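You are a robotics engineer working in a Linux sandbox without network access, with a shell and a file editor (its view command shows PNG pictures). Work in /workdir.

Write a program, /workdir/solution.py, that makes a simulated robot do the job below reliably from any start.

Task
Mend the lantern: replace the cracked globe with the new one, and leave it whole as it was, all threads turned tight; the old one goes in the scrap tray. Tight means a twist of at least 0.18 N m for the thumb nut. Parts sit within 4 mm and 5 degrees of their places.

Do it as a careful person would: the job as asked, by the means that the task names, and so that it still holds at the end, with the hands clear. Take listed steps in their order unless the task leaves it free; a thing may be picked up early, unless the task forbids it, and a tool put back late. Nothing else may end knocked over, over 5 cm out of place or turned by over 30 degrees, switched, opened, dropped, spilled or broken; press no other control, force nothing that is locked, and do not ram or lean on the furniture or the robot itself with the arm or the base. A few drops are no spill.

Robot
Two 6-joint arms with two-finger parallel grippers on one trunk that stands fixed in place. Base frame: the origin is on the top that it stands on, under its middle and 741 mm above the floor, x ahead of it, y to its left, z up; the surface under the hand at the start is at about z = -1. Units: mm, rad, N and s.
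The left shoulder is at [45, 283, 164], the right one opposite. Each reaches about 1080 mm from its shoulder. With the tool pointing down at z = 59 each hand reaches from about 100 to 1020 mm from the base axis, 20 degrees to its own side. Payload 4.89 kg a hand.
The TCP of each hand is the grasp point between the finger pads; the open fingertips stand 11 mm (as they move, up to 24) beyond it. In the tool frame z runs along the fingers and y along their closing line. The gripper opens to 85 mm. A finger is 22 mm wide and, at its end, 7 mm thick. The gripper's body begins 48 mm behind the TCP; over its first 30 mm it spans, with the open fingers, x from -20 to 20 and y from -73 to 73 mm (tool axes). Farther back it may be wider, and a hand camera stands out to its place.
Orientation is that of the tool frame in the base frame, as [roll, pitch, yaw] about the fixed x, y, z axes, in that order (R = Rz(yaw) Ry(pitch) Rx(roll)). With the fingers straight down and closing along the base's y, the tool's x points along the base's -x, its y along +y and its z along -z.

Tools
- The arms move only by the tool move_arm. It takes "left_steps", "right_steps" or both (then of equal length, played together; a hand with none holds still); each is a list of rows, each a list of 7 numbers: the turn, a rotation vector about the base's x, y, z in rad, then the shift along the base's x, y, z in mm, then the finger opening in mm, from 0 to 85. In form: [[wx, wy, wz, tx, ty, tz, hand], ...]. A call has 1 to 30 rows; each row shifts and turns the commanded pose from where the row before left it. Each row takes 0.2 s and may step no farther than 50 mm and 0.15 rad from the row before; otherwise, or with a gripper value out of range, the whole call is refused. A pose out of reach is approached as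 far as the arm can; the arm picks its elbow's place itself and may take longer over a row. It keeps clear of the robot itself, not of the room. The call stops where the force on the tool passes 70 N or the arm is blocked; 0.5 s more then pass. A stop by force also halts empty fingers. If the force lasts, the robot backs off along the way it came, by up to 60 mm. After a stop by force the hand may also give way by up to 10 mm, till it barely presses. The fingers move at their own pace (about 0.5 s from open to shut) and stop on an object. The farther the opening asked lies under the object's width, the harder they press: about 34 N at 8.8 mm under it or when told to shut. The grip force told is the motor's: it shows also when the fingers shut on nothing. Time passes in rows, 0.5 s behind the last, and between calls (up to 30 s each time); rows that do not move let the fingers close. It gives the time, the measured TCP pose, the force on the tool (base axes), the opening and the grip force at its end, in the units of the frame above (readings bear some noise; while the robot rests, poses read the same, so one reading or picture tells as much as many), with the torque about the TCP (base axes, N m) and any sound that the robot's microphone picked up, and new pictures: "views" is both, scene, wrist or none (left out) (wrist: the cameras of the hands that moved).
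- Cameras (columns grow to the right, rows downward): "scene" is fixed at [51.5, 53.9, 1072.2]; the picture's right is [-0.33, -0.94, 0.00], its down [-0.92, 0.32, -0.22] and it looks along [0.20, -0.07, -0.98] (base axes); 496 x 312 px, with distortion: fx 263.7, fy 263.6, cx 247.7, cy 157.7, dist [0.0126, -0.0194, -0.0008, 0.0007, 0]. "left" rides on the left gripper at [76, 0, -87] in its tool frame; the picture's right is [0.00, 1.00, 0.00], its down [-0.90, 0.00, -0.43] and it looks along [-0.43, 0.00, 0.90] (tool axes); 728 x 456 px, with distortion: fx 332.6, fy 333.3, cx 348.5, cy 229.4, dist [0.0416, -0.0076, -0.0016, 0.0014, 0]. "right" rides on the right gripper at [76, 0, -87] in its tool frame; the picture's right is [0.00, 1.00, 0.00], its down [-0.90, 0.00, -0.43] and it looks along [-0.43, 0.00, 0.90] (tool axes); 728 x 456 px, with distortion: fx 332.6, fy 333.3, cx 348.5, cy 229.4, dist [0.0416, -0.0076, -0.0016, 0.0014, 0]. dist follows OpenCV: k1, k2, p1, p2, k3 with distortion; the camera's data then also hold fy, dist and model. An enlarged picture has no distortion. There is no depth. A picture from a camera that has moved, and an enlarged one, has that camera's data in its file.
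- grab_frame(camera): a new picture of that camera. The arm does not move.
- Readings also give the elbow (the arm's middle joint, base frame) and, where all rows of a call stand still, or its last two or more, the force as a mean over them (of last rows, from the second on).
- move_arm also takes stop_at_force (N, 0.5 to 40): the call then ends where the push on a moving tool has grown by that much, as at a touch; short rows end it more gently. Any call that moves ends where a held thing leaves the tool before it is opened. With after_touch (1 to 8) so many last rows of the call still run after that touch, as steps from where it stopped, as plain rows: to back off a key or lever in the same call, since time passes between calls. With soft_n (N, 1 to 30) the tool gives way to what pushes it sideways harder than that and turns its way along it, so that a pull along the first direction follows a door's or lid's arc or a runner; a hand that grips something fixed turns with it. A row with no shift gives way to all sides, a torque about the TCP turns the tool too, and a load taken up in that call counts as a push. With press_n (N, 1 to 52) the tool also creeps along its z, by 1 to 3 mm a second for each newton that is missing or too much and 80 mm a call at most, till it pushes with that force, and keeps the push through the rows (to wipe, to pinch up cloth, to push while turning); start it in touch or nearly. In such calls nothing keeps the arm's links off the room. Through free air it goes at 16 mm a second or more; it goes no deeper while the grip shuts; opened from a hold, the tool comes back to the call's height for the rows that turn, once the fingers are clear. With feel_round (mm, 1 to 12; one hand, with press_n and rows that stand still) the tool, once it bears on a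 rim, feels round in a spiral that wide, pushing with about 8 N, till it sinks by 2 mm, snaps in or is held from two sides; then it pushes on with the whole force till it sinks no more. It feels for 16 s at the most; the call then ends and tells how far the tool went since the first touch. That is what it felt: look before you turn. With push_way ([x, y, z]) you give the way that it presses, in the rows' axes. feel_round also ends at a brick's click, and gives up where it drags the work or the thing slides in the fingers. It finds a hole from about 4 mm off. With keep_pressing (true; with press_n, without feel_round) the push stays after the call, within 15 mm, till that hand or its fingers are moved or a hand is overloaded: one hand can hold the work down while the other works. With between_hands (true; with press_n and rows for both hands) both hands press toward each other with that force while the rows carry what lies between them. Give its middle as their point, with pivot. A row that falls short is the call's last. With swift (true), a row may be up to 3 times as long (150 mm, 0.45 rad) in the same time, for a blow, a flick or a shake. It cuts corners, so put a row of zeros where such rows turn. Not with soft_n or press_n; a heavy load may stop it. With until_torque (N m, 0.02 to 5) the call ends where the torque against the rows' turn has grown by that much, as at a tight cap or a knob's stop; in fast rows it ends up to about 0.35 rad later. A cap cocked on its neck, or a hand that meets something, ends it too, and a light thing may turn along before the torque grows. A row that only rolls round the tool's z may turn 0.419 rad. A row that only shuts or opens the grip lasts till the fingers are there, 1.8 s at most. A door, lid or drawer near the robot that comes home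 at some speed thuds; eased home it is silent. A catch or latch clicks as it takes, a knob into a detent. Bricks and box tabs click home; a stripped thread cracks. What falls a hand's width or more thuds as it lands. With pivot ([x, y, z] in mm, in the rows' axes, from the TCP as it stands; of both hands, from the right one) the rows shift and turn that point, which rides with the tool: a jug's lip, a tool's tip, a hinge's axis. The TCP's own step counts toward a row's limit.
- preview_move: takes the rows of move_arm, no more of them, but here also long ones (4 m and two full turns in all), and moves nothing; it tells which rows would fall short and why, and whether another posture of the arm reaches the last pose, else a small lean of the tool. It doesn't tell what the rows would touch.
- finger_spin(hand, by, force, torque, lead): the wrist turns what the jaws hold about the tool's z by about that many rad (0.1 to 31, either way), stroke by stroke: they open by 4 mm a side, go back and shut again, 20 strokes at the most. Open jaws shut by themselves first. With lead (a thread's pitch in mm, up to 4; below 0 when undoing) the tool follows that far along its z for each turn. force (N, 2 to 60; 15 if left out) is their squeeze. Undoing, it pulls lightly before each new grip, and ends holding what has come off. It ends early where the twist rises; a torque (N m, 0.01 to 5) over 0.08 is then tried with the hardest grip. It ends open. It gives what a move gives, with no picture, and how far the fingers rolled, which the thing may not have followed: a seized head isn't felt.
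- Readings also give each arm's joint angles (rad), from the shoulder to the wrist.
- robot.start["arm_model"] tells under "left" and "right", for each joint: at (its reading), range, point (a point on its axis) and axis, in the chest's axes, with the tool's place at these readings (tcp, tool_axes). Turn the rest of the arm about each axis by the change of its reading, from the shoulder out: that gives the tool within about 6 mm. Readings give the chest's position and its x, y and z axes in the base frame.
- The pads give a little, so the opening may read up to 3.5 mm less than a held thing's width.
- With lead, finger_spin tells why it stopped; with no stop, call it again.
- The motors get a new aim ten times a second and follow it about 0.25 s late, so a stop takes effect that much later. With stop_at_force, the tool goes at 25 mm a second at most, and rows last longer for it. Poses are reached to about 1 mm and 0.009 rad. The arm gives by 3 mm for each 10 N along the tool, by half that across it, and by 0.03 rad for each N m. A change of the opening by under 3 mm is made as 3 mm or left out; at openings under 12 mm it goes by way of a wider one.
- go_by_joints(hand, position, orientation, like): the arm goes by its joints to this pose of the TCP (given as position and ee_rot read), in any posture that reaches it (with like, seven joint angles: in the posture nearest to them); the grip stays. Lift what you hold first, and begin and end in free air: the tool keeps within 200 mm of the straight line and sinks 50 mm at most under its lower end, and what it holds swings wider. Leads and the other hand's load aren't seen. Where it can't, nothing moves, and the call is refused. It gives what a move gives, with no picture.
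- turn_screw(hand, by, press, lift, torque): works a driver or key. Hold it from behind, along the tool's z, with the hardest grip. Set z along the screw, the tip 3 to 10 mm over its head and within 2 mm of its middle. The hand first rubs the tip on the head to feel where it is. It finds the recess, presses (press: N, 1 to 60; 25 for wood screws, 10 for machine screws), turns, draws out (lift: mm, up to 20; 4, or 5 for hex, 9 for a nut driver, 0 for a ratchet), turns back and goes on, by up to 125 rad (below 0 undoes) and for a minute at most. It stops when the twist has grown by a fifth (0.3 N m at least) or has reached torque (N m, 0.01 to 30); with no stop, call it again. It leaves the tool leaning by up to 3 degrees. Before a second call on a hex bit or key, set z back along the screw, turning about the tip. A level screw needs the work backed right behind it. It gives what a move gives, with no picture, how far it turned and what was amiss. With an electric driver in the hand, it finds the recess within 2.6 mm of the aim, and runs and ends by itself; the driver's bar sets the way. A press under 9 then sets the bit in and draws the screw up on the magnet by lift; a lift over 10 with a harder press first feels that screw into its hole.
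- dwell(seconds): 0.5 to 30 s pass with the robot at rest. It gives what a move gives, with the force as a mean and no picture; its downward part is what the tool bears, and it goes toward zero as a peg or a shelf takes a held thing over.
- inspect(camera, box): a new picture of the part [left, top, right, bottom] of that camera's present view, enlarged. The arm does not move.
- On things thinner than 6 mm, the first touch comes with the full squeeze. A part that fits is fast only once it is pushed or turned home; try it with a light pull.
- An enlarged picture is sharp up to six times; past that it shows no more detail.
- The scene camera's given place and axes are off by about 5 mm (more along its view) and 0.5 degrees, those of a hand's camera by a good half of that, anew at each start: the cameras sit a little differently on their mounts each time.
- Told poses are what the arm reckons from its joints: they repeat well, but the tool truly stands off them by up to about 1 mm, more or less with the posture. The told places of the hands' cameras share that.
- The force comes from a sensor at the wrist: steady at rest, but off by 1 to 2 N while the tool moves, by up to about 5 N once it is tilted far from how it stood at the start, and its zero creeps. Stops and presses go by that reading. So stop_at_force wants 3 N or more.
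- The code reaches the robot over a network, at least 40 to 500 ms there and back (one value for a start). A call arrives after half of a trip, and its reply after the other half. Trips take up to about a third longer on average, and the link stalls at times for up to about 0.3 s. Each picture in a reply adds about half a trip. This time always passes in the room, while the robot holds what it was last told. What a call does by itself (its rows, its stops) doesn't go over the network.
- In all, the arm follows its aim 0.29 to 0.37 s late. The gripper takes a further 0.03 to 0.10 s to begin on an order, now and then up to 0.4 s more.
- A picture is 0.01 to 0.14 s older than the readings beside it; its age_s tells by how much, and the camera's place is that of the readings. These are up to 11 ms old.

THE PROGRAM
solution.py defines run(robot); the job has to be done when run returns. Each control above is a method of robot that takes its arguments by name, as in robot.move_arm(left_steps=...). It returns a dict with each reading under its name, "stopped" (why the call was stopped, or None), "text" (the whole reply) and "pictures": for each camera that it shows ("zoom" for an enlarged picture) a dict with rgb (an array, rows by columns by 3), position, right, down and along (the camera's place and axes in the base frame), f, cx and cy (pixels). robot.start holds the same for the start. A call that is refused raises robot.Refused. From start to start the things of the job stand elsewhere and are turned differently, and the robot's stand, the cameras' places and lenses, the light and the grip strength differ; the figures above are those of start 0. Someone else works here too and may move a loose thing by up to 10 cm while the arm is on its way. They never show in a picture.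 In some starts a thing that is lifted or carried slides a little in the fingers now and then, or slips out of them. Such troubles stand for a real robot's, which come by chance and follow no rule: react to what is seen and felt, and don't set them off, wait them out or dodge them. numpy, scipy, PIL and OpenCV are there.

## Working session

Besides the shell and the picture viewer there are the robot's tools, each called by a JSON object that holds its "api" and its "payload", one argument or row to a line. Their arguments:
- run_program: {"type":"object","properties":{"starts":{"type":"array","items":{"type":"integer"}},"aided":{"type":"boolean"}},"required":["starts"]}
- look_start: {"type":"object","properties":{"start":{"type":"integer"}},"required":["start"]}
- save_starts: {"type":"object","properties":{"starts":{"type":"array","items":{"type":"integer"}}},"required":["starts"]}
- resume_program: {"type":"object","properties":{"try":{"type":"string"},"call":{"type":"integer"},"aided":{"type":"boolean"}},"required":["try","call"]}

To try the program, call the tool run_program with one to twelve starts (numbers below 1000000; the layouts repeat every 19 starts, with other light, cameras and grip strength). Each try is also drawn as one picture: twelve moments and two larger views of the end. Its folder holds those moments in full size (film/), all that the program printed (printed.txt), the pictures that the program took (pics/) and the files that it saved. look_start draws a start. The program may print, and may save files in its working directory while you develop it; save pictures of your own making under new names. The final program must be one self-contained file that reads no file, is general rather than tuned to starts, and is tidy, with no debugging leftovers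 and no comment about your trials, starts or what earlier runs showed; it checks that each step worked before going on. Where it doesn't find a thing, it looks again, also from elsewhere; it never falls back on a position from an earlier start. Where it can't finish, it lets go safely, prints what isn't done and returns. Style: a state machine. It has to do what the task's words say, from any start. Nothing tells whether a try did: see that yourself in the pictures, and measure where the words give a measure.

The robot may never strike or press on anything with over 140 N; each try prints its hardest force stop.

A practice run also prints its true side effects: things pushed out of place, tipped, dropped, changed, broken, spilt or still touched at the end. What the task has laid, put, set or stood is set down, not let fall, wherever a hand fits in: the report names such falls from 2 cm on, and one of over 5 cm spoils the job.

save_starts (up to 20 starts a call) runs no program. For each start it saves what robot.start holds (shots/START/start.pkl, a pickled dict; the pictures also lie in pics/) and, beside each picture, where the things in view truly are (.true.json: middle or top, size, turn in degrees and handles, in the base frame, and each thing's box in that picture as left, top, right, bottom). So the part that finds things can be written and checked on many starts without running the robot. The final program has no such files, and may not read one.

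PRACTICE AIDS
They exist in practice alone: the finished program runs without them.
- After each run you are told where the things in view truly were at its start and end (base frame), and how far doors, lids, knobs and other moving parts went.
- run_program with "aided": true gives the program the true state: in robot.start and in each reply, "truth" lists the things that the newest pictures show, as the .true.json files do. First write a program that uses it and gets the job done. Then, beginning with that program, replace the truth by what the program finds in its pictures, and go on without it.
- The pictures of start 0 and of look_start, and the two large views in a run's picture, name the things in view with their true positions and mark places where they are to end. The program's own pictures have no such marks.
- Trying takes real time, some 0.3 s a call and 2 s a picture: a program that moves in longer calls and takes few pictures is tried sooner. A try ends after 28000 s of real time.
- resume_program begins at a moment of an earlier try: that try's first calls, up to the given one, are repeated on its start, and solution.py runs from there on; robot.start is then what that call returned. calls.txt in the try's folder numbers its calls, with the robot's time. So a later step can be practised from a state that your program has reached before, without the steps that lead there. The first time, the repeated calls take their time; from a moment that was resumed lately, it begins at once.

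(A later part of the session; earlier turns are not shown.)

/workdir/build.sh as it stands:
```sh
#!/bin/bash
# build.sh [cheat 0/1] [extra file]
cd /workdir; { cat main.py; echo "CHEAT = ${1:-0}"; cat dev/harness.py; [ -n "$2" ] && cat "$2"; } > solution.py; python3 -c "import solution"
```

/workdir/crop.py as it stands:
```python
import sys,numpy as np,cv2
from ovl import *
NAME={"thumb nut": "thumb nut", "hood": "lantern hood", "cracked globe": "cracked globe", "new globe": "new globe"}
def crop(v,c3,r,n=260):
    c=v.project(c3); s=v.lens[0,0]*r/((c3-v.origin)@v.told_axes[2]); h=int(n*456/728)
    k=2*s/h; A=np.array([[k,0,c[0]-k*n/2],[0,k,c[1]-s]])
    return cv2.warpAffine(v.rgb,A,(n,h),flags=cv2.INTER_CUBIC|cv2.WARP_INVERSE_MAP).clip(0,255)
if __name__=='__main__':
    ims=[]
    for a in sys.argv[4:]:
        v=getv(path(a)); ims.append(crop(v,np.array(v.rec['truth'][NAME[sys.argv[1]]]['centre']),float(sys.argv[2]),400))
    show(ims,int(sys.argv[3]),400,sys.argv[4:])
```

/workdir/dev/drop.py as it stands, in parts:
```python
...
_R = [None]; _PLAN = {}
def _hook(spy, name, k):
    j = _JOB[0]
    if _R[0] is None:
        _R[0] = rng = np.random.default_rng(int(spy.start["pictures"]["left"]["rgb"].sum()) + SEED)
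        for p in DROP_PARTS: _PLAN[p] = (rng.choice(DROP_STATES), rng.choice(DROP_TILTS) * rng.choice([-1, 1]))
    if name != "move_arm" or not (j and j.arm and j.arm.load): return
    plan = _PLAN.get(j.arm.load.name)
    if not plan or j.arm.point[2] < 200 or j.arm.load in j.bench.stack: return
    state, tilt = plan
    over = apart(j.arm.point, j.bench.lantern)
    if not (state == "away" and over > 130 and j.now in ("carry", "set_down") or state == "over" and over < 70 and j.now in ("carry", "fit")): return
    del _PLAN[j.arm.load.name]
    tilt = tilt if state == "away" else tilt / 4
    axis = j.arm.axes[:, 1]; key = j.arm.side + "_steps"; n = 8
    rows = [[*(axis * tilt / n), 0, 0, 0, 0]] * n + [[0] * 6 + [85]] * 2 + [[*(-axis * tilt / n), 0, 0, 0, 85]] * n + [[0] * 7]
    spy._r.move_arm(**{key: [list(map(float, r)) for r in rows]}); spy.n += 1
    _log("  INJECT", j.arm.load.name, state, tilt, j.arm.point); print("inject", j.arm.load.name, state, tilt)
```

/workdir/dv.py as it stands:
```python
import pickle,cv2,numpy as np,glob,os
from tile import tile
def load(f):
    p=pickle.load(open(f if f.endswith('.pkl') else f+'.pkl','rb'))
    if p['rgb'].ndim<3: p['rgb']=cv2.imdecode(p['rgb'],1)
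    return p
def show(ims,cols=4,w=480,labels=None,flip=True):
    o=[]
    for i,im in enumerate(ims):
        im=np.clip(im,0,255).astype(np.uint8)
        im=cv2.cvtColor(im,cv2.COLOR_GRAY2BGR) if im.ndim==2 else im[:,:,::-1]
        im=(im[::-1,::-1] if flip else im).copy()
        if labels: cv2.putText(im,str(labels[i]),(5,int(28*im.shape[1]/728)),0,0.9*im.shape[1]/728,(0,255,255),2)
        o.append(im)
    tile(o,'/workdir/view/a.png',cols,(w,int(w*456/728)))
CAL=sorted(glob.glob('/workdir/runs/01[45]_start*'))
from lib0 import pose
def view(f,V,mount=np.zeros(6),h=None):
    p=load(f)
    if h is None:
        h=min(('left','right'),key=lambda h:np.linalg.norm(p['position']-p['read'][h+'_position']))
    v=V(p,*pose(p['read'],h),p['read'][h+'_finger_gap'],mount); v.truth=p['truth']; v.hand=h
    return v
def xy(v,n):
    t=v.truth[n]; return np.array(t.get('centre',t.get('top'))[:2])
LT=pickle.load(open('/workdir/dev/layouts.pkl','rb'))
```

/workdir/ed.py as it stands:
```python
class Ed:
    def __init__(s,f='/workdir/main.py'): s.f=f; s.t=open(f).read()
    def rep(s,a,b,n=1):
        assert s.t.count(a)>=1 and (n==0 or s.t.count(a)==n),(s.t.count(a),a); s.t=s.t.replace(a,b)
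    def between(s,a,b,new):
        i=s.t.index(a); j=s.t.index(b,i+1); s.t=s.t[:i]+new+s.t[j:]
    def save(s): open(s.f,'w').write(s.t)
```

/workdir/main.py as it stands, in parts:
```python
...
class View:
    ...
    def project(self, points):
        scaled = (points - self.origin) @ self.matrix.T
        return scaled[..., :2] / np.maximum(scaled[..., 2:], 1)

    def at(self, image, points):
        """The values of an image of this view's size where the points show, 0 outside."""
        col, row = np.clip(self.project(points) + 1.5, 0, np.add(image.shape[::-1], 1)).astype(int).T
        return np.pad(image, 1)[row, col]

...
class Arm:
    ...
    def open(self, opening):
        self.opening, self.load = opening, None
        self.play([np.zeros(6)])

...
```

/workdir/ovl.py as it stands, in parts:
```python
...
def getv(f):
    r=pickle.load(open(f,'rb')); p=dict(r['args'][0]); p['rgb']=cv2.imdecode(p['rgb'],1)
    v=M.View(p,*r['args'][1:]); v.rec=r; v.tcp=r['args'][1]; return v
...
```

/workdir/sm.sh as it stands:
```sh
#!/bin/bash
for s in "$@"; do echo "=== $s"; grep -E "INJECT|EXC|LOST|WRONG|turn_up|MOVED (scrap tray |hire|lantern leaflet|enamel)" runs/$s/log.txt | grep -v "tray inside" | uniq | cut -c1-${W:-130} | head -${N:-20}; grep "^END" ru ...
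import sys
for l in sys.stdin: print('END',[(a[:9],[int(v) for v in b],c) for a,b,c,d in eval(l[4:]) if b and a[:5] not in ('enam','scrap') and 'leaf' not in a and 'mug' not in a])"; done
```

View /workdir/view/a.png

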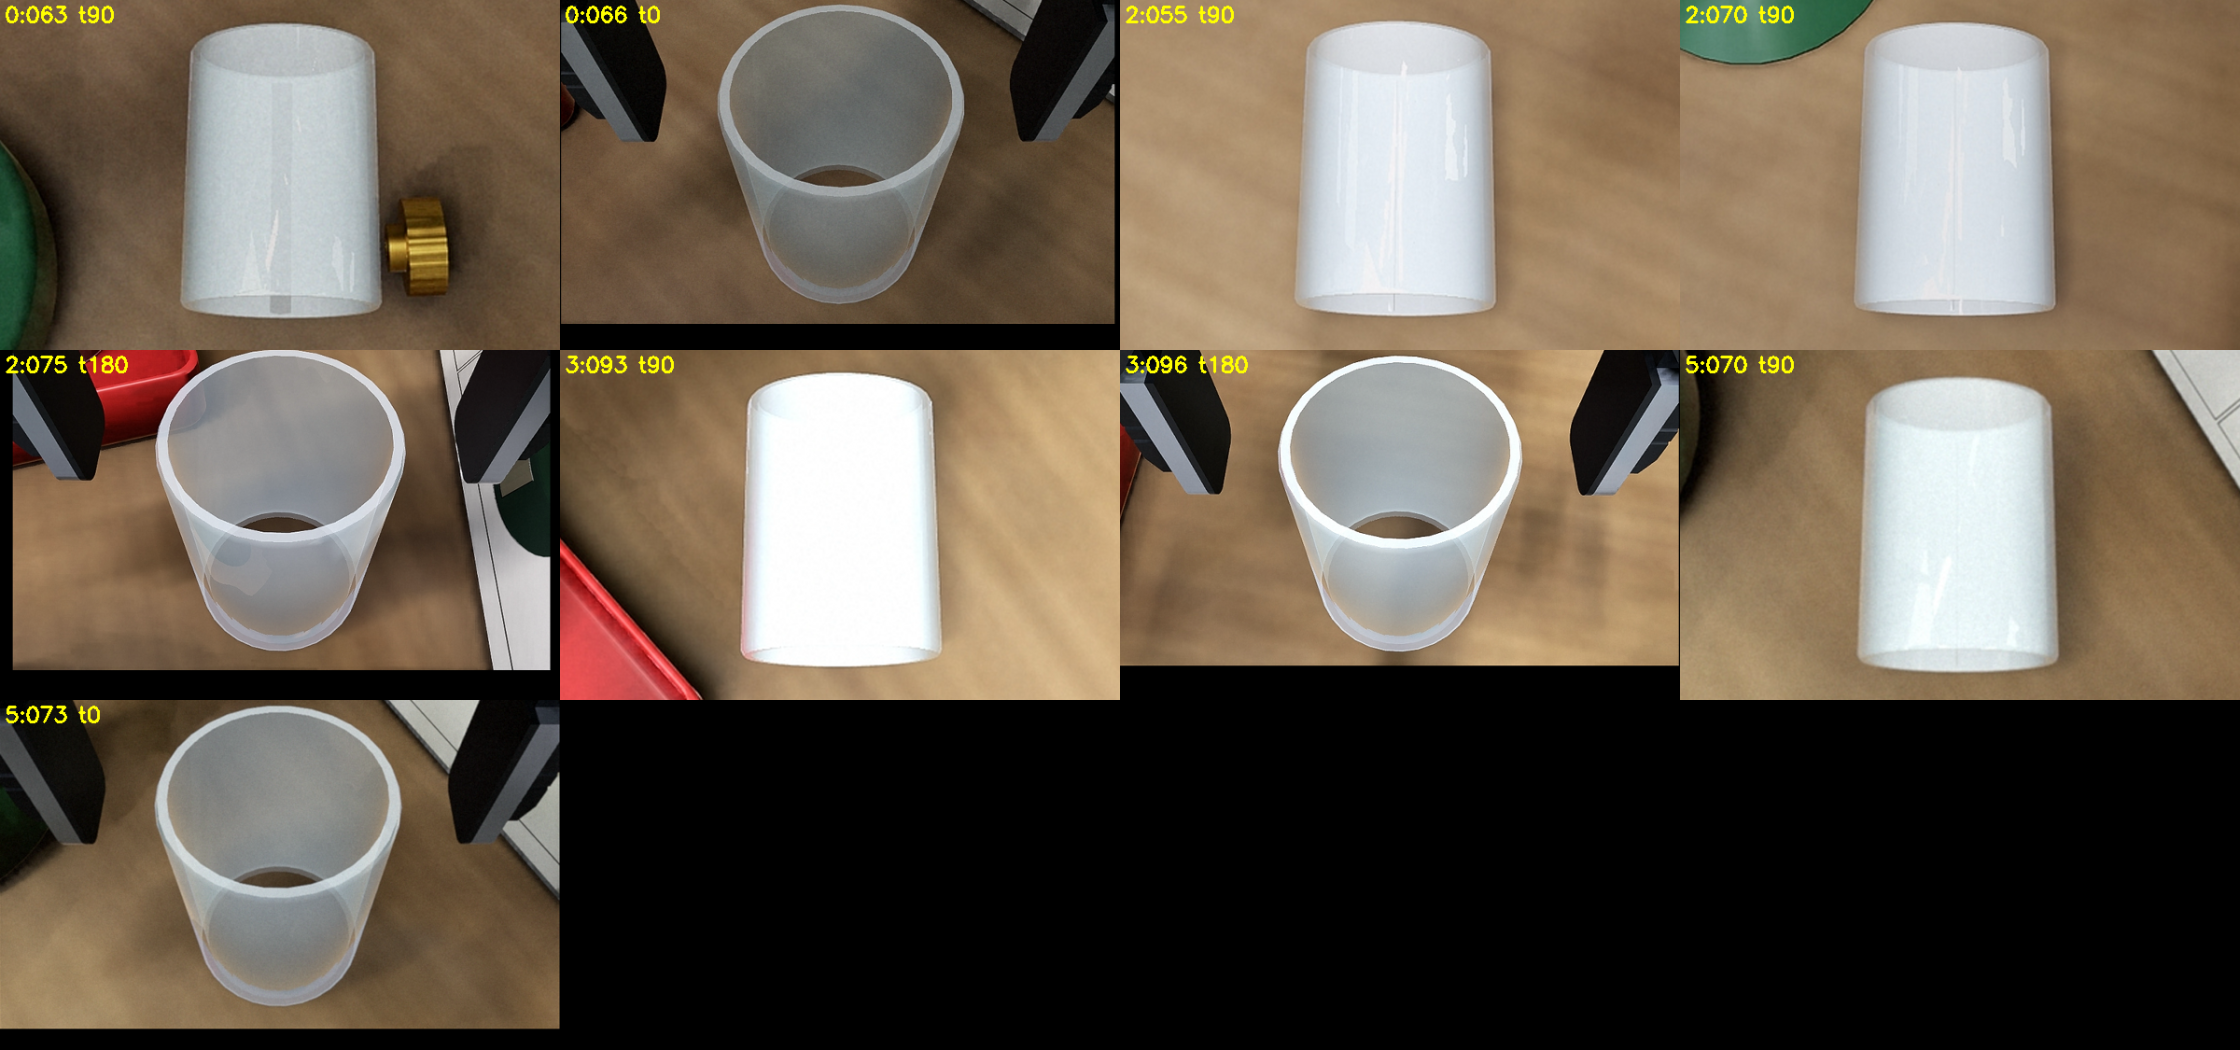

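```bash
cd /workdir && grep -A16 "INJECT cracked" runs/023_start0/log.txt | cut -c1-170; echo; grep -A14 "INJECT cracked" runs/023_start2/log.txt | cut -c1-170; echo; sed -n '/INJECT cracked/,/turn_up/p' runs/023_start3/log.txt | grep -B12 "EXC" | cut -c1-170
```

```text
  INJECT cracked globe away 1.0 [352.4 204.5 310. ]
    #171 306s r 4  [301.0, 167.9, 309.3] j0.26 F [-0.8, 1.0, 0.9] T 0.07 g 56.8 33.4  
    #172 308s r 6  [302.1, 170.4, 311.0] j0.39 F [0.3, -0.4, -0.6] T 0.01 g 56.8 33.3  
STATE set_down cracked globe TRAY right #172 308s
    #173 310s r 6  [302.5, 170.3, 171.6] j0.39 F [1.4, 0.2, 0.6] T 0.03 g 56.8 33.7  
    #174 317s r 18 {'stop_at_force': 4} [302.8, 170.6, 81.8] j0.39 F [0.1, -0.2, 1.2] T 0.03 g 56.8 33.3 d): the force on the tool changed by as mu 
STATE let_go cracked globe TRAY right #174 317s
   MOVED scrap tray inside [302. 171.   3.] [299. 160.   3.] None
   MOVED scrap tray [302. 171.  14.] [299. 160.  14.] 0
   MOVED cracked globe [303. 171.  41.] [330. 196.  41.] 0
    #175 318s r 1  [302.8, 170.6, 81.8] j0.39 F [0.1, 0.0, 0.7] T 0.03 g 85.1 0.0  
    #176 321s r 8  [302.6, 170.3, 300.0] j0.39 F [0.7, 0.0, 0.6] T 0.02 g 85.1 0.1  
  LOC v040 let_go cracked globe score 0.09 support 0.99 NONE [322.  189.9   3.4] err [-8.  -6.1 -0.1]
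  TOPPLED v040 cracked globe reach 20 score 0.31 yaw 63 err [ -6.8 -27.8] tilt (0, -78.0)
STATE search cracked globe TRAY right #177 321s
  LOST ('cracked globe', [330.0, 196.0, 41.0], 0)
    #179 324s r 7  [174.9, 14.6, 419.5] j-0.00 F [0.7, 0.2, 0.4] T 0.02 g 85.1 0.0  

  INJECT cracked globe away -1.0 [289.  211.3 312.2]
    #177 272s r 3  [287.6, 211.6, 311.0] j2.64 F [0.8, 0.5, -1.2] T -0.17 g 56.9 37.6  
    #178 274s r 7  [274.7, 267.4, 311.6] j2.40 F [0.1, -0.5, -0.9] T -0.02 g 56.9 38.1  
STATE set_down cracked globe TRAY right #178 274s
    #179 277s r 6  [274.9, 267.9, 172.8] j2.40 F [0.2, -0.2, -0.6] T -0.01 g 56.9 37.3  
    #180 283s r 18 {'stop_at_force': 4} [274.7, 267.9, 83.4] j2.40 F [0.2, -0.4, 1.3] T 0.0 g 56.9 37.2 d): the force on the tool changed by as mu 
STATE let_go cracked globe TRAY right #180 283s
    #181 284s r 1  [274.7, 267.9, 83.3] j2.40 F [0.0, -0.2, 0.7] T 0.0 g 85.3 0.1  
    #182 286s r 8  [274.3, 267.4, 300.4] j2.40 F [0.3, -0.4, -0.4] T -0.04 g 85.3 0.0  
  LOC v043 let_go cracked globe score 0.75 support 1.00  [275.  268.4   4.4] err [-0.   0.4  0.9]
STATE decide cracked globe TRAY right #183 286s
STATE approach new globe LANTERN right #183 286s
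    #186 290s r 12  [96.2, -190.2, 300.1] j2.12 F [0.0, -0.4, -0.2] T -0.04 g 85.3 0.0  
  LOC v044 approach new globe score 0.87 support 1.00  [  96.8 -190.     0.3] err [ 0.8 -0.   0.8]
STATE grasp new globe LANTERN right #187 290s

  INJECT cracked globe away -1.0 [369.6 265.3 302.2]
   MOVED scrap tray inside [313. 241.  -5.] [291. 245.  -5.] None
   MOVED scrap tray [313. 241.   6.] [291. 245.   6.] 0
    #172 249s r 3  [316.0, 238.9, 302.7] j0.55 F [-0.2, 0.0, -0.3] T -0.01 g 0.0 35.0  
  EXC Slipped('the cracked globe slipped out of the fingers')
--
STATE decide cracked globe TRAY right #195 267s
STATE approach cracked globe TRAY right #195 267s
    #198 269s r 6  [432.5, 306.9, 291.4] j-0.07 F [-0.6, -0.3, 0.1] T 0.01 g 85.3 0.0  
  LOC v050 approach cracked globe score 0.66 support 0.99  [432.2 306.   -8.5] err [ 1.2 -1.  -0. ]
STATE grasp cracked globe TRAY right #199 269s
    #200 271s r 6  [432.0, 306.8, 109.5] j-0.07 F [-0.5, -0.3, 0.4] T 0.03 g 85.3 0.0  
    #201 275s r 16 {'stop_at_force': 6} [432.3, 307.0, 70.8] j-0.07 F [-0.8, 0.1, 0.3] T 0.0 g 85.3 0.1  
  LOC v051 grasp cracked globe score 0.65 support 0.99  [431.8 306.1  -8.8] err [ 0.8 -0.9 -0.3]
    #203 277s r 2  [431.5, 306.2, 69.7] j-0.08 F [-0.2, -0.3, 0.0] T 0.03 g 85.3 0.1  
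    #204 278s r 1  [431.5, 306.1, 70.2] j-0.08 F [-0.4, -0.4, -0.1] T 0.01 g 56.8 44.6  
STATE lift cracked globe TRAY right #204 278s
    #205 280s r 3 {'stop_at_force': 7} [431.8, 305.8, 87.7] j-0.08 F [-0.5, -0.1, -0.1] T -0.01 g 22.8 2.6 ): the held thing left the tool; the comma 
  EXC Slipped('the cracked globe slipped out of the fingers')
--
STATE approach cracked globe TRAY left #228 301s
    #231 303s l 5  [410.7, 320.4, 291.3] j-0.26 F [-0.1, 0.0, 0.5] T 0.01 g 85.3 0.1  
  LOC v059 approach cracked globe score 0.63 support 1.00  [410.7 320.5  -8.5] err [-0.3  0.5  0. ]
STATE grasp cracked globe TRAY left #232 303s
    #233 305s l 6  [410.5, 319.4, 110.1] j-0.26 F [0.2, 0.7, 0.1] T 0.01 g 85.3 0.1  
    #234 310s l 16 {'stop_at_force': 6} [410.7, 320.1, 70.2] j-0.26 F [-0.5, 0.6, 0.4] T 0.02 g 85.3 0.0  
  LOC v060 grasp cracked globe score 0.66 support 0.97  [411.1 320.4  -8.6] err [ 0.1  0.4 -0.1]
    #236 311s l 2  [410.8, 320.2, 70.3] j-0.26 F [-0.3, 0.5, 0.5] T 0.01 g 85.3 0.1  
    #237 312s l 1  [410.8, 320.4, 69.6] j-0.26 F [-0.2, 0.1, 0.2] T 0.01 g 56.8 44.6  
STATE lift cracked globe TRAY left #237 312s
    #238 314s l 3 {'stop_at_force': 7} [411.1, 320.2, 86.0] j-0.26 F [-0.3, 0.2, -1.4] T -0.02 g 56.8 44.5  
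    #239 315s l 8  [411.0, 320.2, 239.9] j-0.26 F [0.0, 0.9, -0.5] T -0.01 g 0.0 32.3 : the held thing left the tool; the comman 
  EXC Slipped('the cracked globe slipped out of the fingers')
```

```bash
cd /workdir && cat > dev/d2.py <<'EOF'
SEED = 2; DROP_PARTS = ["thumb nut", "new globe", "cracked globe", "hood"]; DROP_STATES = ["over"]; DROP_TILTS = [0, 0.6, 1.0]
EOF
python3 - <<'EOF'
from ed import Ed
e=Ed('/workdir/dev/drop.py')
e.rep('''    del _PLAN[j.arm.load.name]''','''    if state == "over" and _R[0].random() < 0.65: return
    del _PLAN[j.arm.load.name]''')
e.save()
EOF
cat dev/drop.py >> dev/d2.py; ./build.sh 0 dev/d2.py && echo ok
```

```text
ok
```

{"api": "run_program", "payload": {
  "starts": [6,8,9,10,11,12],
  "aided": true
}}

```text
start 6: the program ran to its end; ended at 535 s after 375 calls; force stops 0; side effects: none; picture: runs/024_start6/film.png
truly, at the start (base frame, mm): hire lantern middle [153.0, -80.0, 95.0], turned -82.0 degrees; new globe middle [320.0, -59.0, 31.0], turned 54.0 degrees; lantern hood middle [153.0, -80.0, 165.0], turned -82.0 degrees; thumb nut middle [153.0, -80.0, 190.0], turned -82.0 degrees; scrap tray inside top [293.0, 153.0, -3.0], turned -97.0 degrees; lantern leaflet middle [520.0, -74.0, 126.0], turned -111.0 degrees; enamel mug middle [620.0, -614.0, 33.0], turned -91.0 degrees
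truly, at the end (base frame, mm): hire lantern middle [153.0, -80.0, 95.0], turned -81.0 degrees; new globe middle [152.0, -80.0, 111.0], turned 60.0 degrees; lantern hood middle [362.0, 59.0, 20.0], turned 132.0 degrees; thumb nut middle [9.0, -73.0, 7.0], turned -70.0 degrees; cracked globe middle [295.0, 154.0, 35.0], turned -74.0 degrees; scrap tray inside top [297.0, 161.0, -3.0], turned -95.0 degrees
inject thumb nut over -0.25
Setback: the thumb nut slipped out of the fingers.
inject new globe over 0.15
Setback: the new globe slipped out of the fingers.
inject hood over -0.15
Setback: the hood slipped out of the fingers.
Not finished, as the hood was not found: the hood is not on the lantern; the thumb nut is not on the lantern; the thumb nut has not been tightened.

start 8: the program ran to its end; ended at 430 s after 256 calls; force stops 0; side effects: wl cracked was dropped, not set down; picture: runs/024_start8/film.png
truly, at the start (base frame, mm): hire lantern middle [287.0, -173.0, 94.0], turned 176.0 degrees; new globe middle [55.0, -138.0, 30.0], turned -141.0 degrees; lantern hood middle [287.0, -173.0, 165.0], turned 176.0 degrees; thumb nut middle [287.0, -173.0, 190.0], turned 176.0 degrees; scrap tray inside top [300.0, 131.0, -3.0], turned -104.0 degrees; lantern leaflet middle [469.0, -204.0, 125.0], turned -102.0 degrees; enamel mug middle [537.0, -668.0, 33.0], turned -98.0 degrees; scrap tray middle [300.0, 131.0, 8.0], turned -104.0 degrees
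truly, at the end (base frame, mm): hire lantern middle [286.0, -173.0, 94.0], turned 178.0 degrees; new globe middle [55.0, -138.0, 30.0], turned -141.0 degrees; lantern hood middle [199.0, -25.0, 10.0], turned 178.0 degrees; thumb nut middle [165.0, -122.0, 7.0], turned -93.0 degrees; cracked globe middle [285.0, -174.0, 110.0], turned -158.0 degrees; scrap tray inside top [300.0, 131.0, -3.0], turned -104.0 degrees
inject thumb nut over -0.15
Setback: the thumb nut slipped out of the fingers.
inject cracked globe over 0.15
Setback: the cracked globe slipped out of the fingers.
Not finished, as the cracked globe was not found: the new globe is not on the lantern; the hood is not on the lantern; the thumb nut is not on the lantern; the cracked globe is not in the scrap tray; the thumb nut has not been tightened.

start 9: the program ran to its end; ended at 555 s after 377 calls; force stops 0; side effects: none; picture: runs/024_start9/film.png
truly, at the start (base frame, mm): hire lantern middle [186.0, -14.0, 92.0], turned -118.0 degrees; new globe middle [391.0, 66.0, 28.0], turned 93.0 degrees; lantern hood middle [186.0, -14.0, 162.0], turned -118.0 degrees; thumb nut middle [186.0, -14.0, 187.0], turned -118.0 degrees; scrap tray inside top [339.0, 232.0, -6.0], turned -102.0 degrees; lantern leaflet middle [604.0, -70.0, 123.0], turned -100.0 degrees
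truly, at the end (base frame, mm): hire lantern middle [186.0, -14.0, 92.0], turned -117.0 degrees; new globe middle [186.0, -15.0, 108.0], turned 91.0 degrees; lantern hood middle [187.0, -14.0, 162.0], turned -114.0 degrees; thumb nut middle [49.0, -42.0, -2.0], turned 12.0 degrees; cracked globe middle [338.0, 232.0, 32.0], turned -119.0 degrees; scrap tray inside top [339.0, 232.0, -6.0], turned -102.0 degrees
inject new globe over -0.0
Setback: the new globe slipped out of the fingers.
inject thumb nut over -0.15
Setback: the thumb nut slipped out of the fingers.
Not finished, as the thumb nut was not found: the thumb nut is not on the lantern; the thumb nut has not been tightened.

start 10: the program ran to its end; ended at 311 s after 216 calls; force stops 0; side effects: wl hood is still touched; picture: runs/024_start10/film.png
truly, at the start (base frame, mm): hire lantern middle [368.0, -61.0, 101.0], turned -103.0 degrees; new globe middle [221.0, -178.0, 37.0], turned -173.0 degrees; lantern hood middle [368.0, -61.0, 171.0], turned -103.0 degrees; thumb nut middle [368.0, -61.0, 196.0], turned -103.0 degrees; cracked globe middle [368.0, -61.0, 117.0], turned -103.0 degrees; scrap tray inside top [336.0, 151.0, 3.0], turned -100.0 degrees; lantern leaflet middle [547.0, -81.0, 132.0], turned -98.0 degrees
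truly, at the end (base frame, mm): hire lantern middle [367.0, -61.0, 101.0], turned -103.0 degrees; new globe middle [221.0, -178.0, 37.0], turned -173.0 degrees; lantern hood middle [49.0, -55.0, 24.0], turned -65.0 degrees; thumb nut middle [200.0, -10.0, 7.0], turned -38.0 degrees; cracked globe middle [369.0, -61.0, 117.0], turned -103.0 degrees; scrap tray inside top [336.0, 151.0, 3.0], turned -100.0 degrees
inject hood over -0.25
Setback: the hood slipped out of the fingers.
Not finished, as the hood was not found: the new globe is not on the lantern; the hood is not on the lantern; the thumb nut is not on the lantern; the cracked globe is not in the scrap tray; the thumb nut has not been tightened.

start 11: the program ran to its end; ended at 504 s after 346 calls; force stops 0; side effects: none; picture: runs/024_start11/film.png
truly, at the start (base frame, mm): hire lantern middle [269.0, 121.0, 93.0], turned -101.0 degrees; new globe middle [333.0, -30.0, 29.0], turned -52.0 degrees; lantern hood middle [269.0, 121.0, 164.0], turned -101.0 degrees; thumb nut middle [269.0, 121.0, 189.0], turned -101.0 degrees; cracked globe middle [269.0, 121.0, 109.0], turned -101.0 degrees; lantern leaflet middle [598.0, 89.0, 125.0], turned -68.0 degrees
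truly, at the end (base frame, mm): hire lantern middle [268.0, 119.0, 93.0], turned -96.0 degrees; new globe middle [269.0, 118.0, 109.0], turned -41.0 degrees; lantern hood middle [305.0, 450.0, 9.0], turned -34.0 degrees; thumb nut middle [201.0, -40.0, 0.0], turned -72.0 degrees; cracked globe middle [294.0, 291.0, 33.0], turned -97.0 degrees; scrap tray inside top [293.0, 292.0, -4.0], turned -88.0 degrees
inject new globe over 0.15
Setback: the new globe slipped out of the fingers.
inject hood over -0.25
Setback: the hood slipped out of the fingers.
Not finished, as the hood was not found: the hood is not on the lantern; the thumb nut is not on the lantern; the thumb nut has not been tightened.

start 12: the program ran to its end; ended at 406 s after 273 calls; force stops 0; side effects: none; picture: runs/024_start12/film.png
truly, at the start (base frame, mm): hire lantern middle [330.0, -117.0, 98.0], turned -106.0 degrees; new globe middle [348.0, -302.0, 34.0], turned 84.0 degrees; lantern hood middle [330.0, -117.0, 169.0], turned -106.0 degrees; thumb nut middle [330.0, -117.0, 194.0], turned -106.0 degrees; scrap tray inside top [310.0, 99.0, 1.0], turned -92.0 degrees; lantern leaflet middle [636.0, -249.0, 129.0], turned -106.0 degrees; enamel mug middle [703.0, -636.0, 37.0], turned -86.0 degrees
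truly, at the end (base frame, mm): hire lantern middle [330.0, -117.0, 98.0], turned -106.0 degrees; new globe middle [348.0, -302.0, 34.0], turned 84.0 degrees; lantern hood middle [329.0, -117.0, 169.0], turned -107.0 degrees; thumb nut middle [155.0, -115.0, 5.0], turned -73.0 degrees; cracked globe middle [330.0, -117.0, 114.0], turned -106.0 degrees; scrap tray inside top [310.0, 99.0, 1.0], turned -92.0 degrees
inject hood over -0.0
Setback: the hood slipped out of the fingers.
Not finished, as the hood was not found: the new globe is not on the lantern; the hood is not on the lantern; the thumb nut is not on the lantern; the cracked globe is not in the scrap tray; the thumb nut has not been tightened.
```

```bash
cd /workdir && ./sm.sh 024_start{6,8,9,10,11,12} | grep -v WRONG; python3 - <<'EOF'
import re
from crop import *
ims=[];lab=[]
for s,name in ((6,'lantern hood'),(8,'cracked globe'),(9,'thumb nut'),(10,'lantern hood'),(11,'lantern hood'),(12,'lantern hood')):
    fs=sorted(glob.glob('/workdir/runs/024_start%d/v*.pkl'%s)); end=pickle.load(open(fs[-1],'rb'))['truth'][name]; c=np.array(end['centre']); o=[]
    for f in fs[-45:]:
        v=getv(f)
        if v.rec['state']=='search' and v.at(v.valid,c[None])[0] and NAME[v.rec['part']]==name: o.append((np.linalg.norm(v.project(c)-np.array(v.valid.shape[::-1])/2),f,v))
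    for _,f,v in sorted(o,key=lambda x:x[0])[:3]: ims.append(crop(v,c,90,600)); lab.append('%d:%s t%d'%(s,f[-7:-4],end['tilt']))
show(ims,6,400,lab)
EOF
```

```text
=== 024_start6
  INJECT thumb nut over -0.25 [152.3 -79.8 252.5]
  EXC Slipped('the thumb nut slipped out of the fingers')
  LOST ('thumb nut', [9.0, -73.0, 7.0], 90)
  INJECT new globe over 0.15 [152.8 -78.7 304.2]
  EXC Slipped('the new globe slipped out of the fingers')
  LOST ('new globe', [152.0, -80.0, 111.0], 0)
  INJECT hood over -0.15 [187.7 -30.5 315.6]
   MOVED scrap tray [293. 153.   8.] [297. 161.   8.] 0
  EXC Slipped('the hood slipped out of the fingers')
  LOST ('lantern hood', [362.0, 59.0, 20.0], 132)
  EXC Failure('the hood was not found')
END [('hire lant', [153, -80, 95], 0), ('new globe', [152, -80, 111], 0), ('lantern h', [362, 59, 20], 132), ('thumb nut', [9, -73, 7], 90), ('cracked g', [295, 154, 35], 0)]
=== 024_start8
  INJECT thumb nut over -0.15 [ 285.5 -173.7  252.2]
  EXC Slipped('the thumb nut slipped out of the fingers')
  LOST ('thumb nut', [165.0, -122.0, 7.0], 90)
  INJECT cracked globe over 0.15 [ 286.  -173.3  304.8]
  EXC Slipped('the cracked globe slipped out of the fingers')
  LOST ('cracked globe', [285.0, -174.0, 110.0], 0)
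  EXC Failure('the cracked globe was not found')
END [('hire lant', [286, -173, 94], 0), ('new globe', [55, -138, 30], 0), ('lantern h', [199, -25, 10], 0), ('thumb nut', [165, -122, 7], 90), ('cracked g', [285, -174, 110], 0)]
=== 024_start9
  INJECT new globe over -0.0 [187.  -15.  301.9]
  EXC Slipped('the new globe slipped out of the fingers')
  LOST ('new globe', [187.0, -15.0, 108.0], 0)
  INJECT thumb nut over -0.15 [185.7 -12.7 249.8]
  EXC Slipped('the thumb nut slipped out of the fingers')
  LOST ('thumb nut', [49.0, -42.0, -2.0], 0)
  EXC Failure('the thumb nut was not found')
END [('hire lant', [186, -14, 92], 0), ('new globe', [186, -15, 108], 0), ('lantern h', [187, -14, 162], 0), ('thumb nut', [49, -42, -2], 0), ('cracked g', [338, 232, 32], 0)]
=== 024_start10
  INJECT hood over -0.25 [366.5 -60.7 272.6]
  EXC Slipped('the hood slipped out of the fingers')
  LOST ('lantern hood', [49.0, -56.0, 24.0], 149)
  EXC Failure('the hood was not found')
END [('hire lant', [367, -61, 101], 0), ('new globe', [221, -178, 37], 0), ('lantern h', [49, -55, 24], 148), ('thumb nut', [200, -10, 7], 0), ('cracked g', [369, -61, 117], 0)]
=== 024_start11
  INJECT new globe over 0.15 [268.1 118.1 302.9]
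  EXC Slipped('the new globe slipped out of the fingers')
  LOST ('new globe', [268.0, 119.0, 109.0], 0)
  INJECT hood over -0.25 [267.6 118.4 250.9]
  EXC Slipped('the hood slipped out of the fingers')
  LOST ('lantern hood', [305.0, 450.0, 9.0], 180)
  EXC Failure('the hood was not found')
END [('hire lant', [268, 119, 93], 0), ('new globe', [269, 118, 109], 0), ('lantern h', [305, 450, 9], 180), ('thumb nut', [201, -40, 0], 0), ('cracked g', [294, 291, 33], 0)]
=== 024_start12
  INJECT hood over -0.0 [ 329.3 -116.8  269.4]
  EXC Slipped('the hood slipped out of the fingers')
  LOST ('lantern hood', [329.0, -117.0, 169.0], 0)
  EXC Failure('the hood was not found')
END [('hire lant', [330, -117, 98], 0), ('new globe', [348, -302, 34], 0), ('lantern h', [329, -117, 169], 0), ('thumb nut', [155, -115, 5], 0), ('cracked g', [330, -117, 114], 0)]
```

View /workdir/view/a.png

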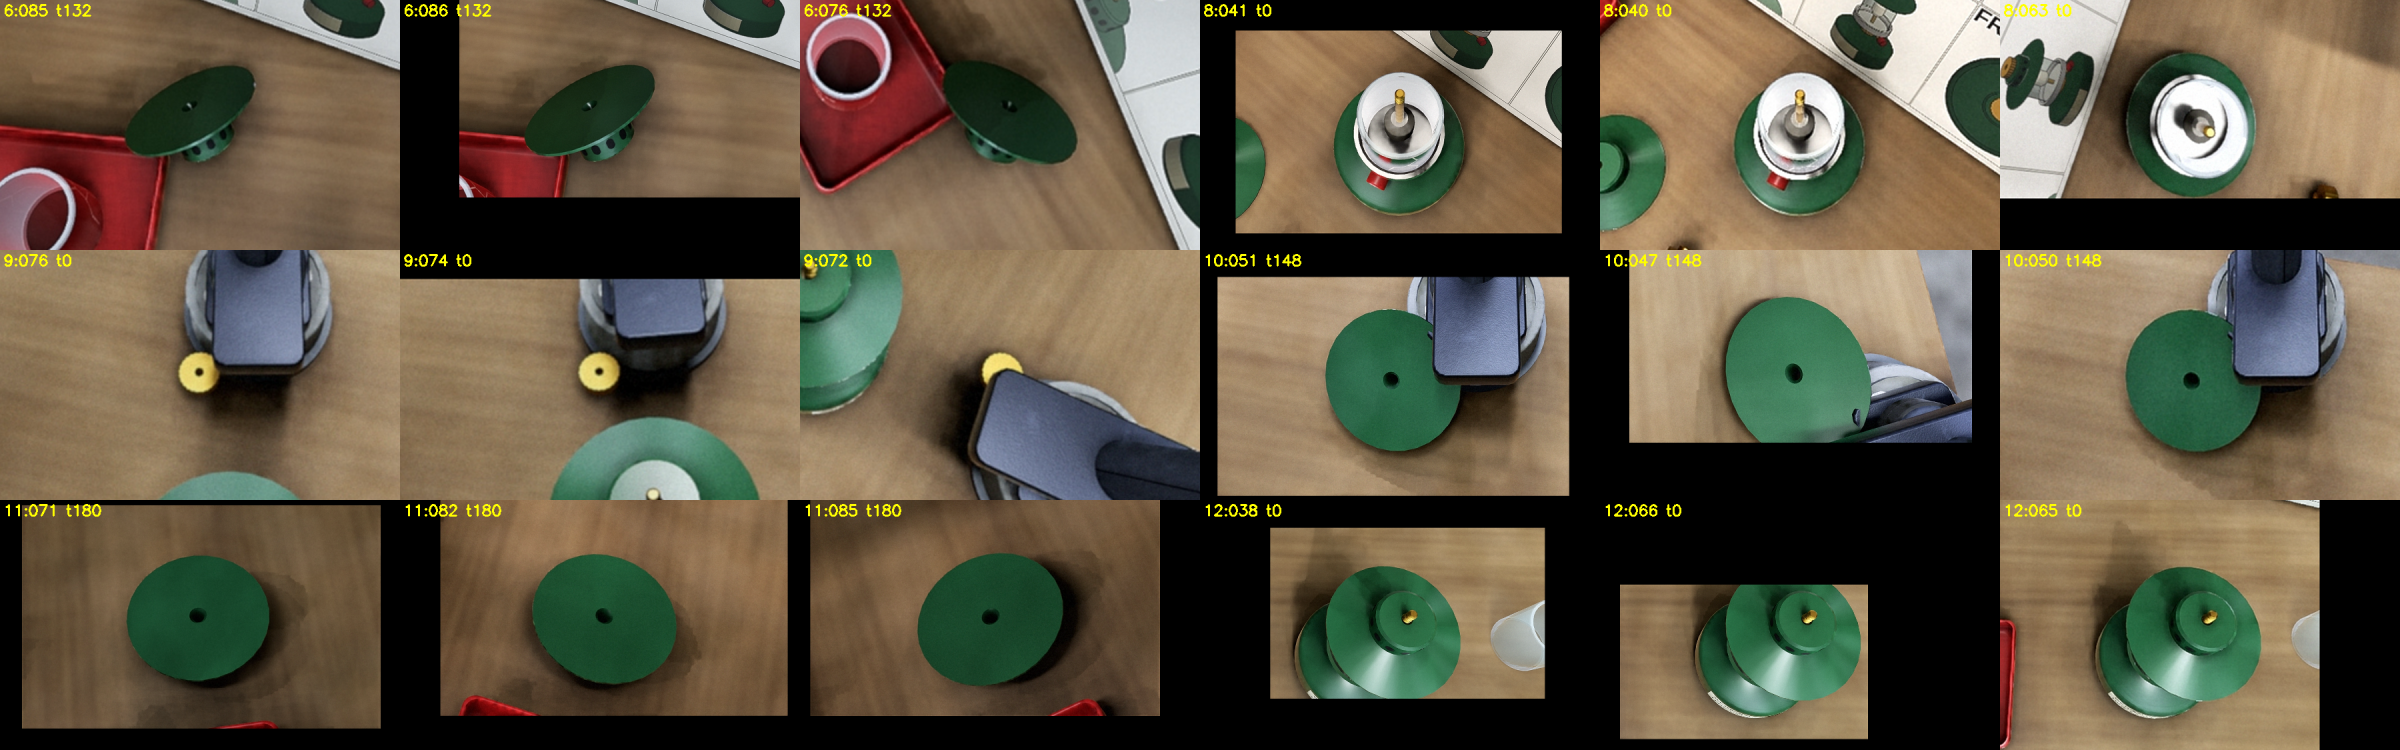

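```bash
cd /workdir && grep -A22 "INJECT cracked" runs/024_start8/log.txt | grep -v "^    #" | cut -c1-150; grep -A28 "INJECT hood" runs/024_start12/log.txt | grep -v "^    #"| cut -c1-150; grep -h -A14 "INJECT new" runs/024_start{6,9,11}/log.txt | grep "LOC.*globe" | cut -c1-150; python3 ovl.py 3 728 024_start8:41 024_start12:32 024_start12:33 024_start12:34 024_start12:35 024_start12:36
```

```text
  INJECT cracked globe over 0.15 [ 286.  -173.3  304.8]
  EXC Slipped('the cracked globe slipped out of the fingers')
STATE recover cracked globe TRAY right #171 300s
STATE search cracked globe TRAY right #173 303s
  LOST ('cracked globe', [285.0, -174.0, 110.0], 0)
  LOC v041 search lantern score 0.57 support 0.77  [ 285.6 -173.5   -7.1] err [-0.4 -0.5  0.4]
  LOC v041 search rod score 0.70 support 0.94  [ 285.7 -173.5   -7.1] err [-0.3 -0.5  0.4]
  LOC v043 search new globe score 0.79 support 1.00  [  54.8 -139.    -7.2] err [-0.2 -1.   0.3]
  LOC v044 search thumb nut score 0.29 support 0.68 NONE [ 165.3 -119.9   -7.1] err [ 0.3  2.1 -6.1]
  TOPPLED v044 thumb nut reach 25 score 0.57 yaw -181 err [-0.2 -0.2] tilt (90, -93.0)
  LOC v045 search hood score 0.90 support 1.00  [198.7 -25.7  -7.2] err [-0.3 -0.7 -0.2]
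  LOC v046 search cracked globe score 0.06 support 0.83 NONE [336.1 162.7  -3.1] err [ 51.1 336.7 -75.6]
  TOPPLED v046 cracked globe reach 25 score 0.10 yaw -161 err [ 39.3 373.9] tilt (0, -158.0)
  TOPPLED v047 cracked globe reach 260 score 0.23 yaw 58 err [ 89.  332.3] tilt (0, -158.0)
  INJECT hood over -0.0 [ 329.3 -116.8  269.4]
  EXC Slipped('the hood slipped out of the fingers')
STATE recover hood TABLE right #137 217s
STATE search hood TABLE right #140 220s
  LOST ('lantern hood', [329.0, -117.0, 169.0], 0)
  LOC v032 search lantern score 0.15 support 0.95 NONE [352.8 -98.6  -3.4] err [22.8 18.4  0.1]
  LOC v034 search lantern score 0.16 support 0.90 NONE [ 334.8 -132.5   -3.4] err [  4.8 -15.5   0.1]
  LOC v036 search lantern score 0.18 support 0.85 NONE [ 318.5 -103.6   -3.4] err [-11.5  13.4   0.1]
  LOC v038 search lantern score 0.16 support 0.89 NONE [ 353.1 -145.8   -3.4] err [ 23.1 -28.8   0.1]
  LOC v040 search lantern score 0.23 support 0.89 NONE [ 526.  -368.7   -3.4] err [ 196.  -251.7    0.1]
  LOC v045 search lantern score 0.20 support 0.67 NONE [ 538.8 -387.3   -3.4] err [ 208.8 -270.3    0.1]
  LOC v048 search lantern score 0.22 support 0.89 NONE [ 534.  -364.    -3.4] err [ 204.  -247.     0.1]
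  LOC v057 search new globe score 0.49 support 0.94  [151.9 -80.3  73.1] err [-0.1 -0.3 -0.4]
  LOC v042 search new globe score 0.48 support 0.93  [186.4 -15.   70.2] err [-0.6  0.  -0.3]
  LOC v042 search new globe score 0.44 support 0.86  [264.1 113.   79.7] err [-3.9 -6.   8.2]
024_start8:41 lantern [ 285.62624419 -173.49792789   -7.12849387] [ 286.  -173.    -7.5]
024_start8:41 rod [ 285.6831615  -173.5328204    -7.09471825] [ 286.  -173.    -7.5]
024_start12:32 lantern None [ 330.  -117.    -3.5]
024_start12:34 lantern None [ 330.  -117.    -3.5]
024_start12:36 lantern None [ 330.  -117.    -3.5]
```

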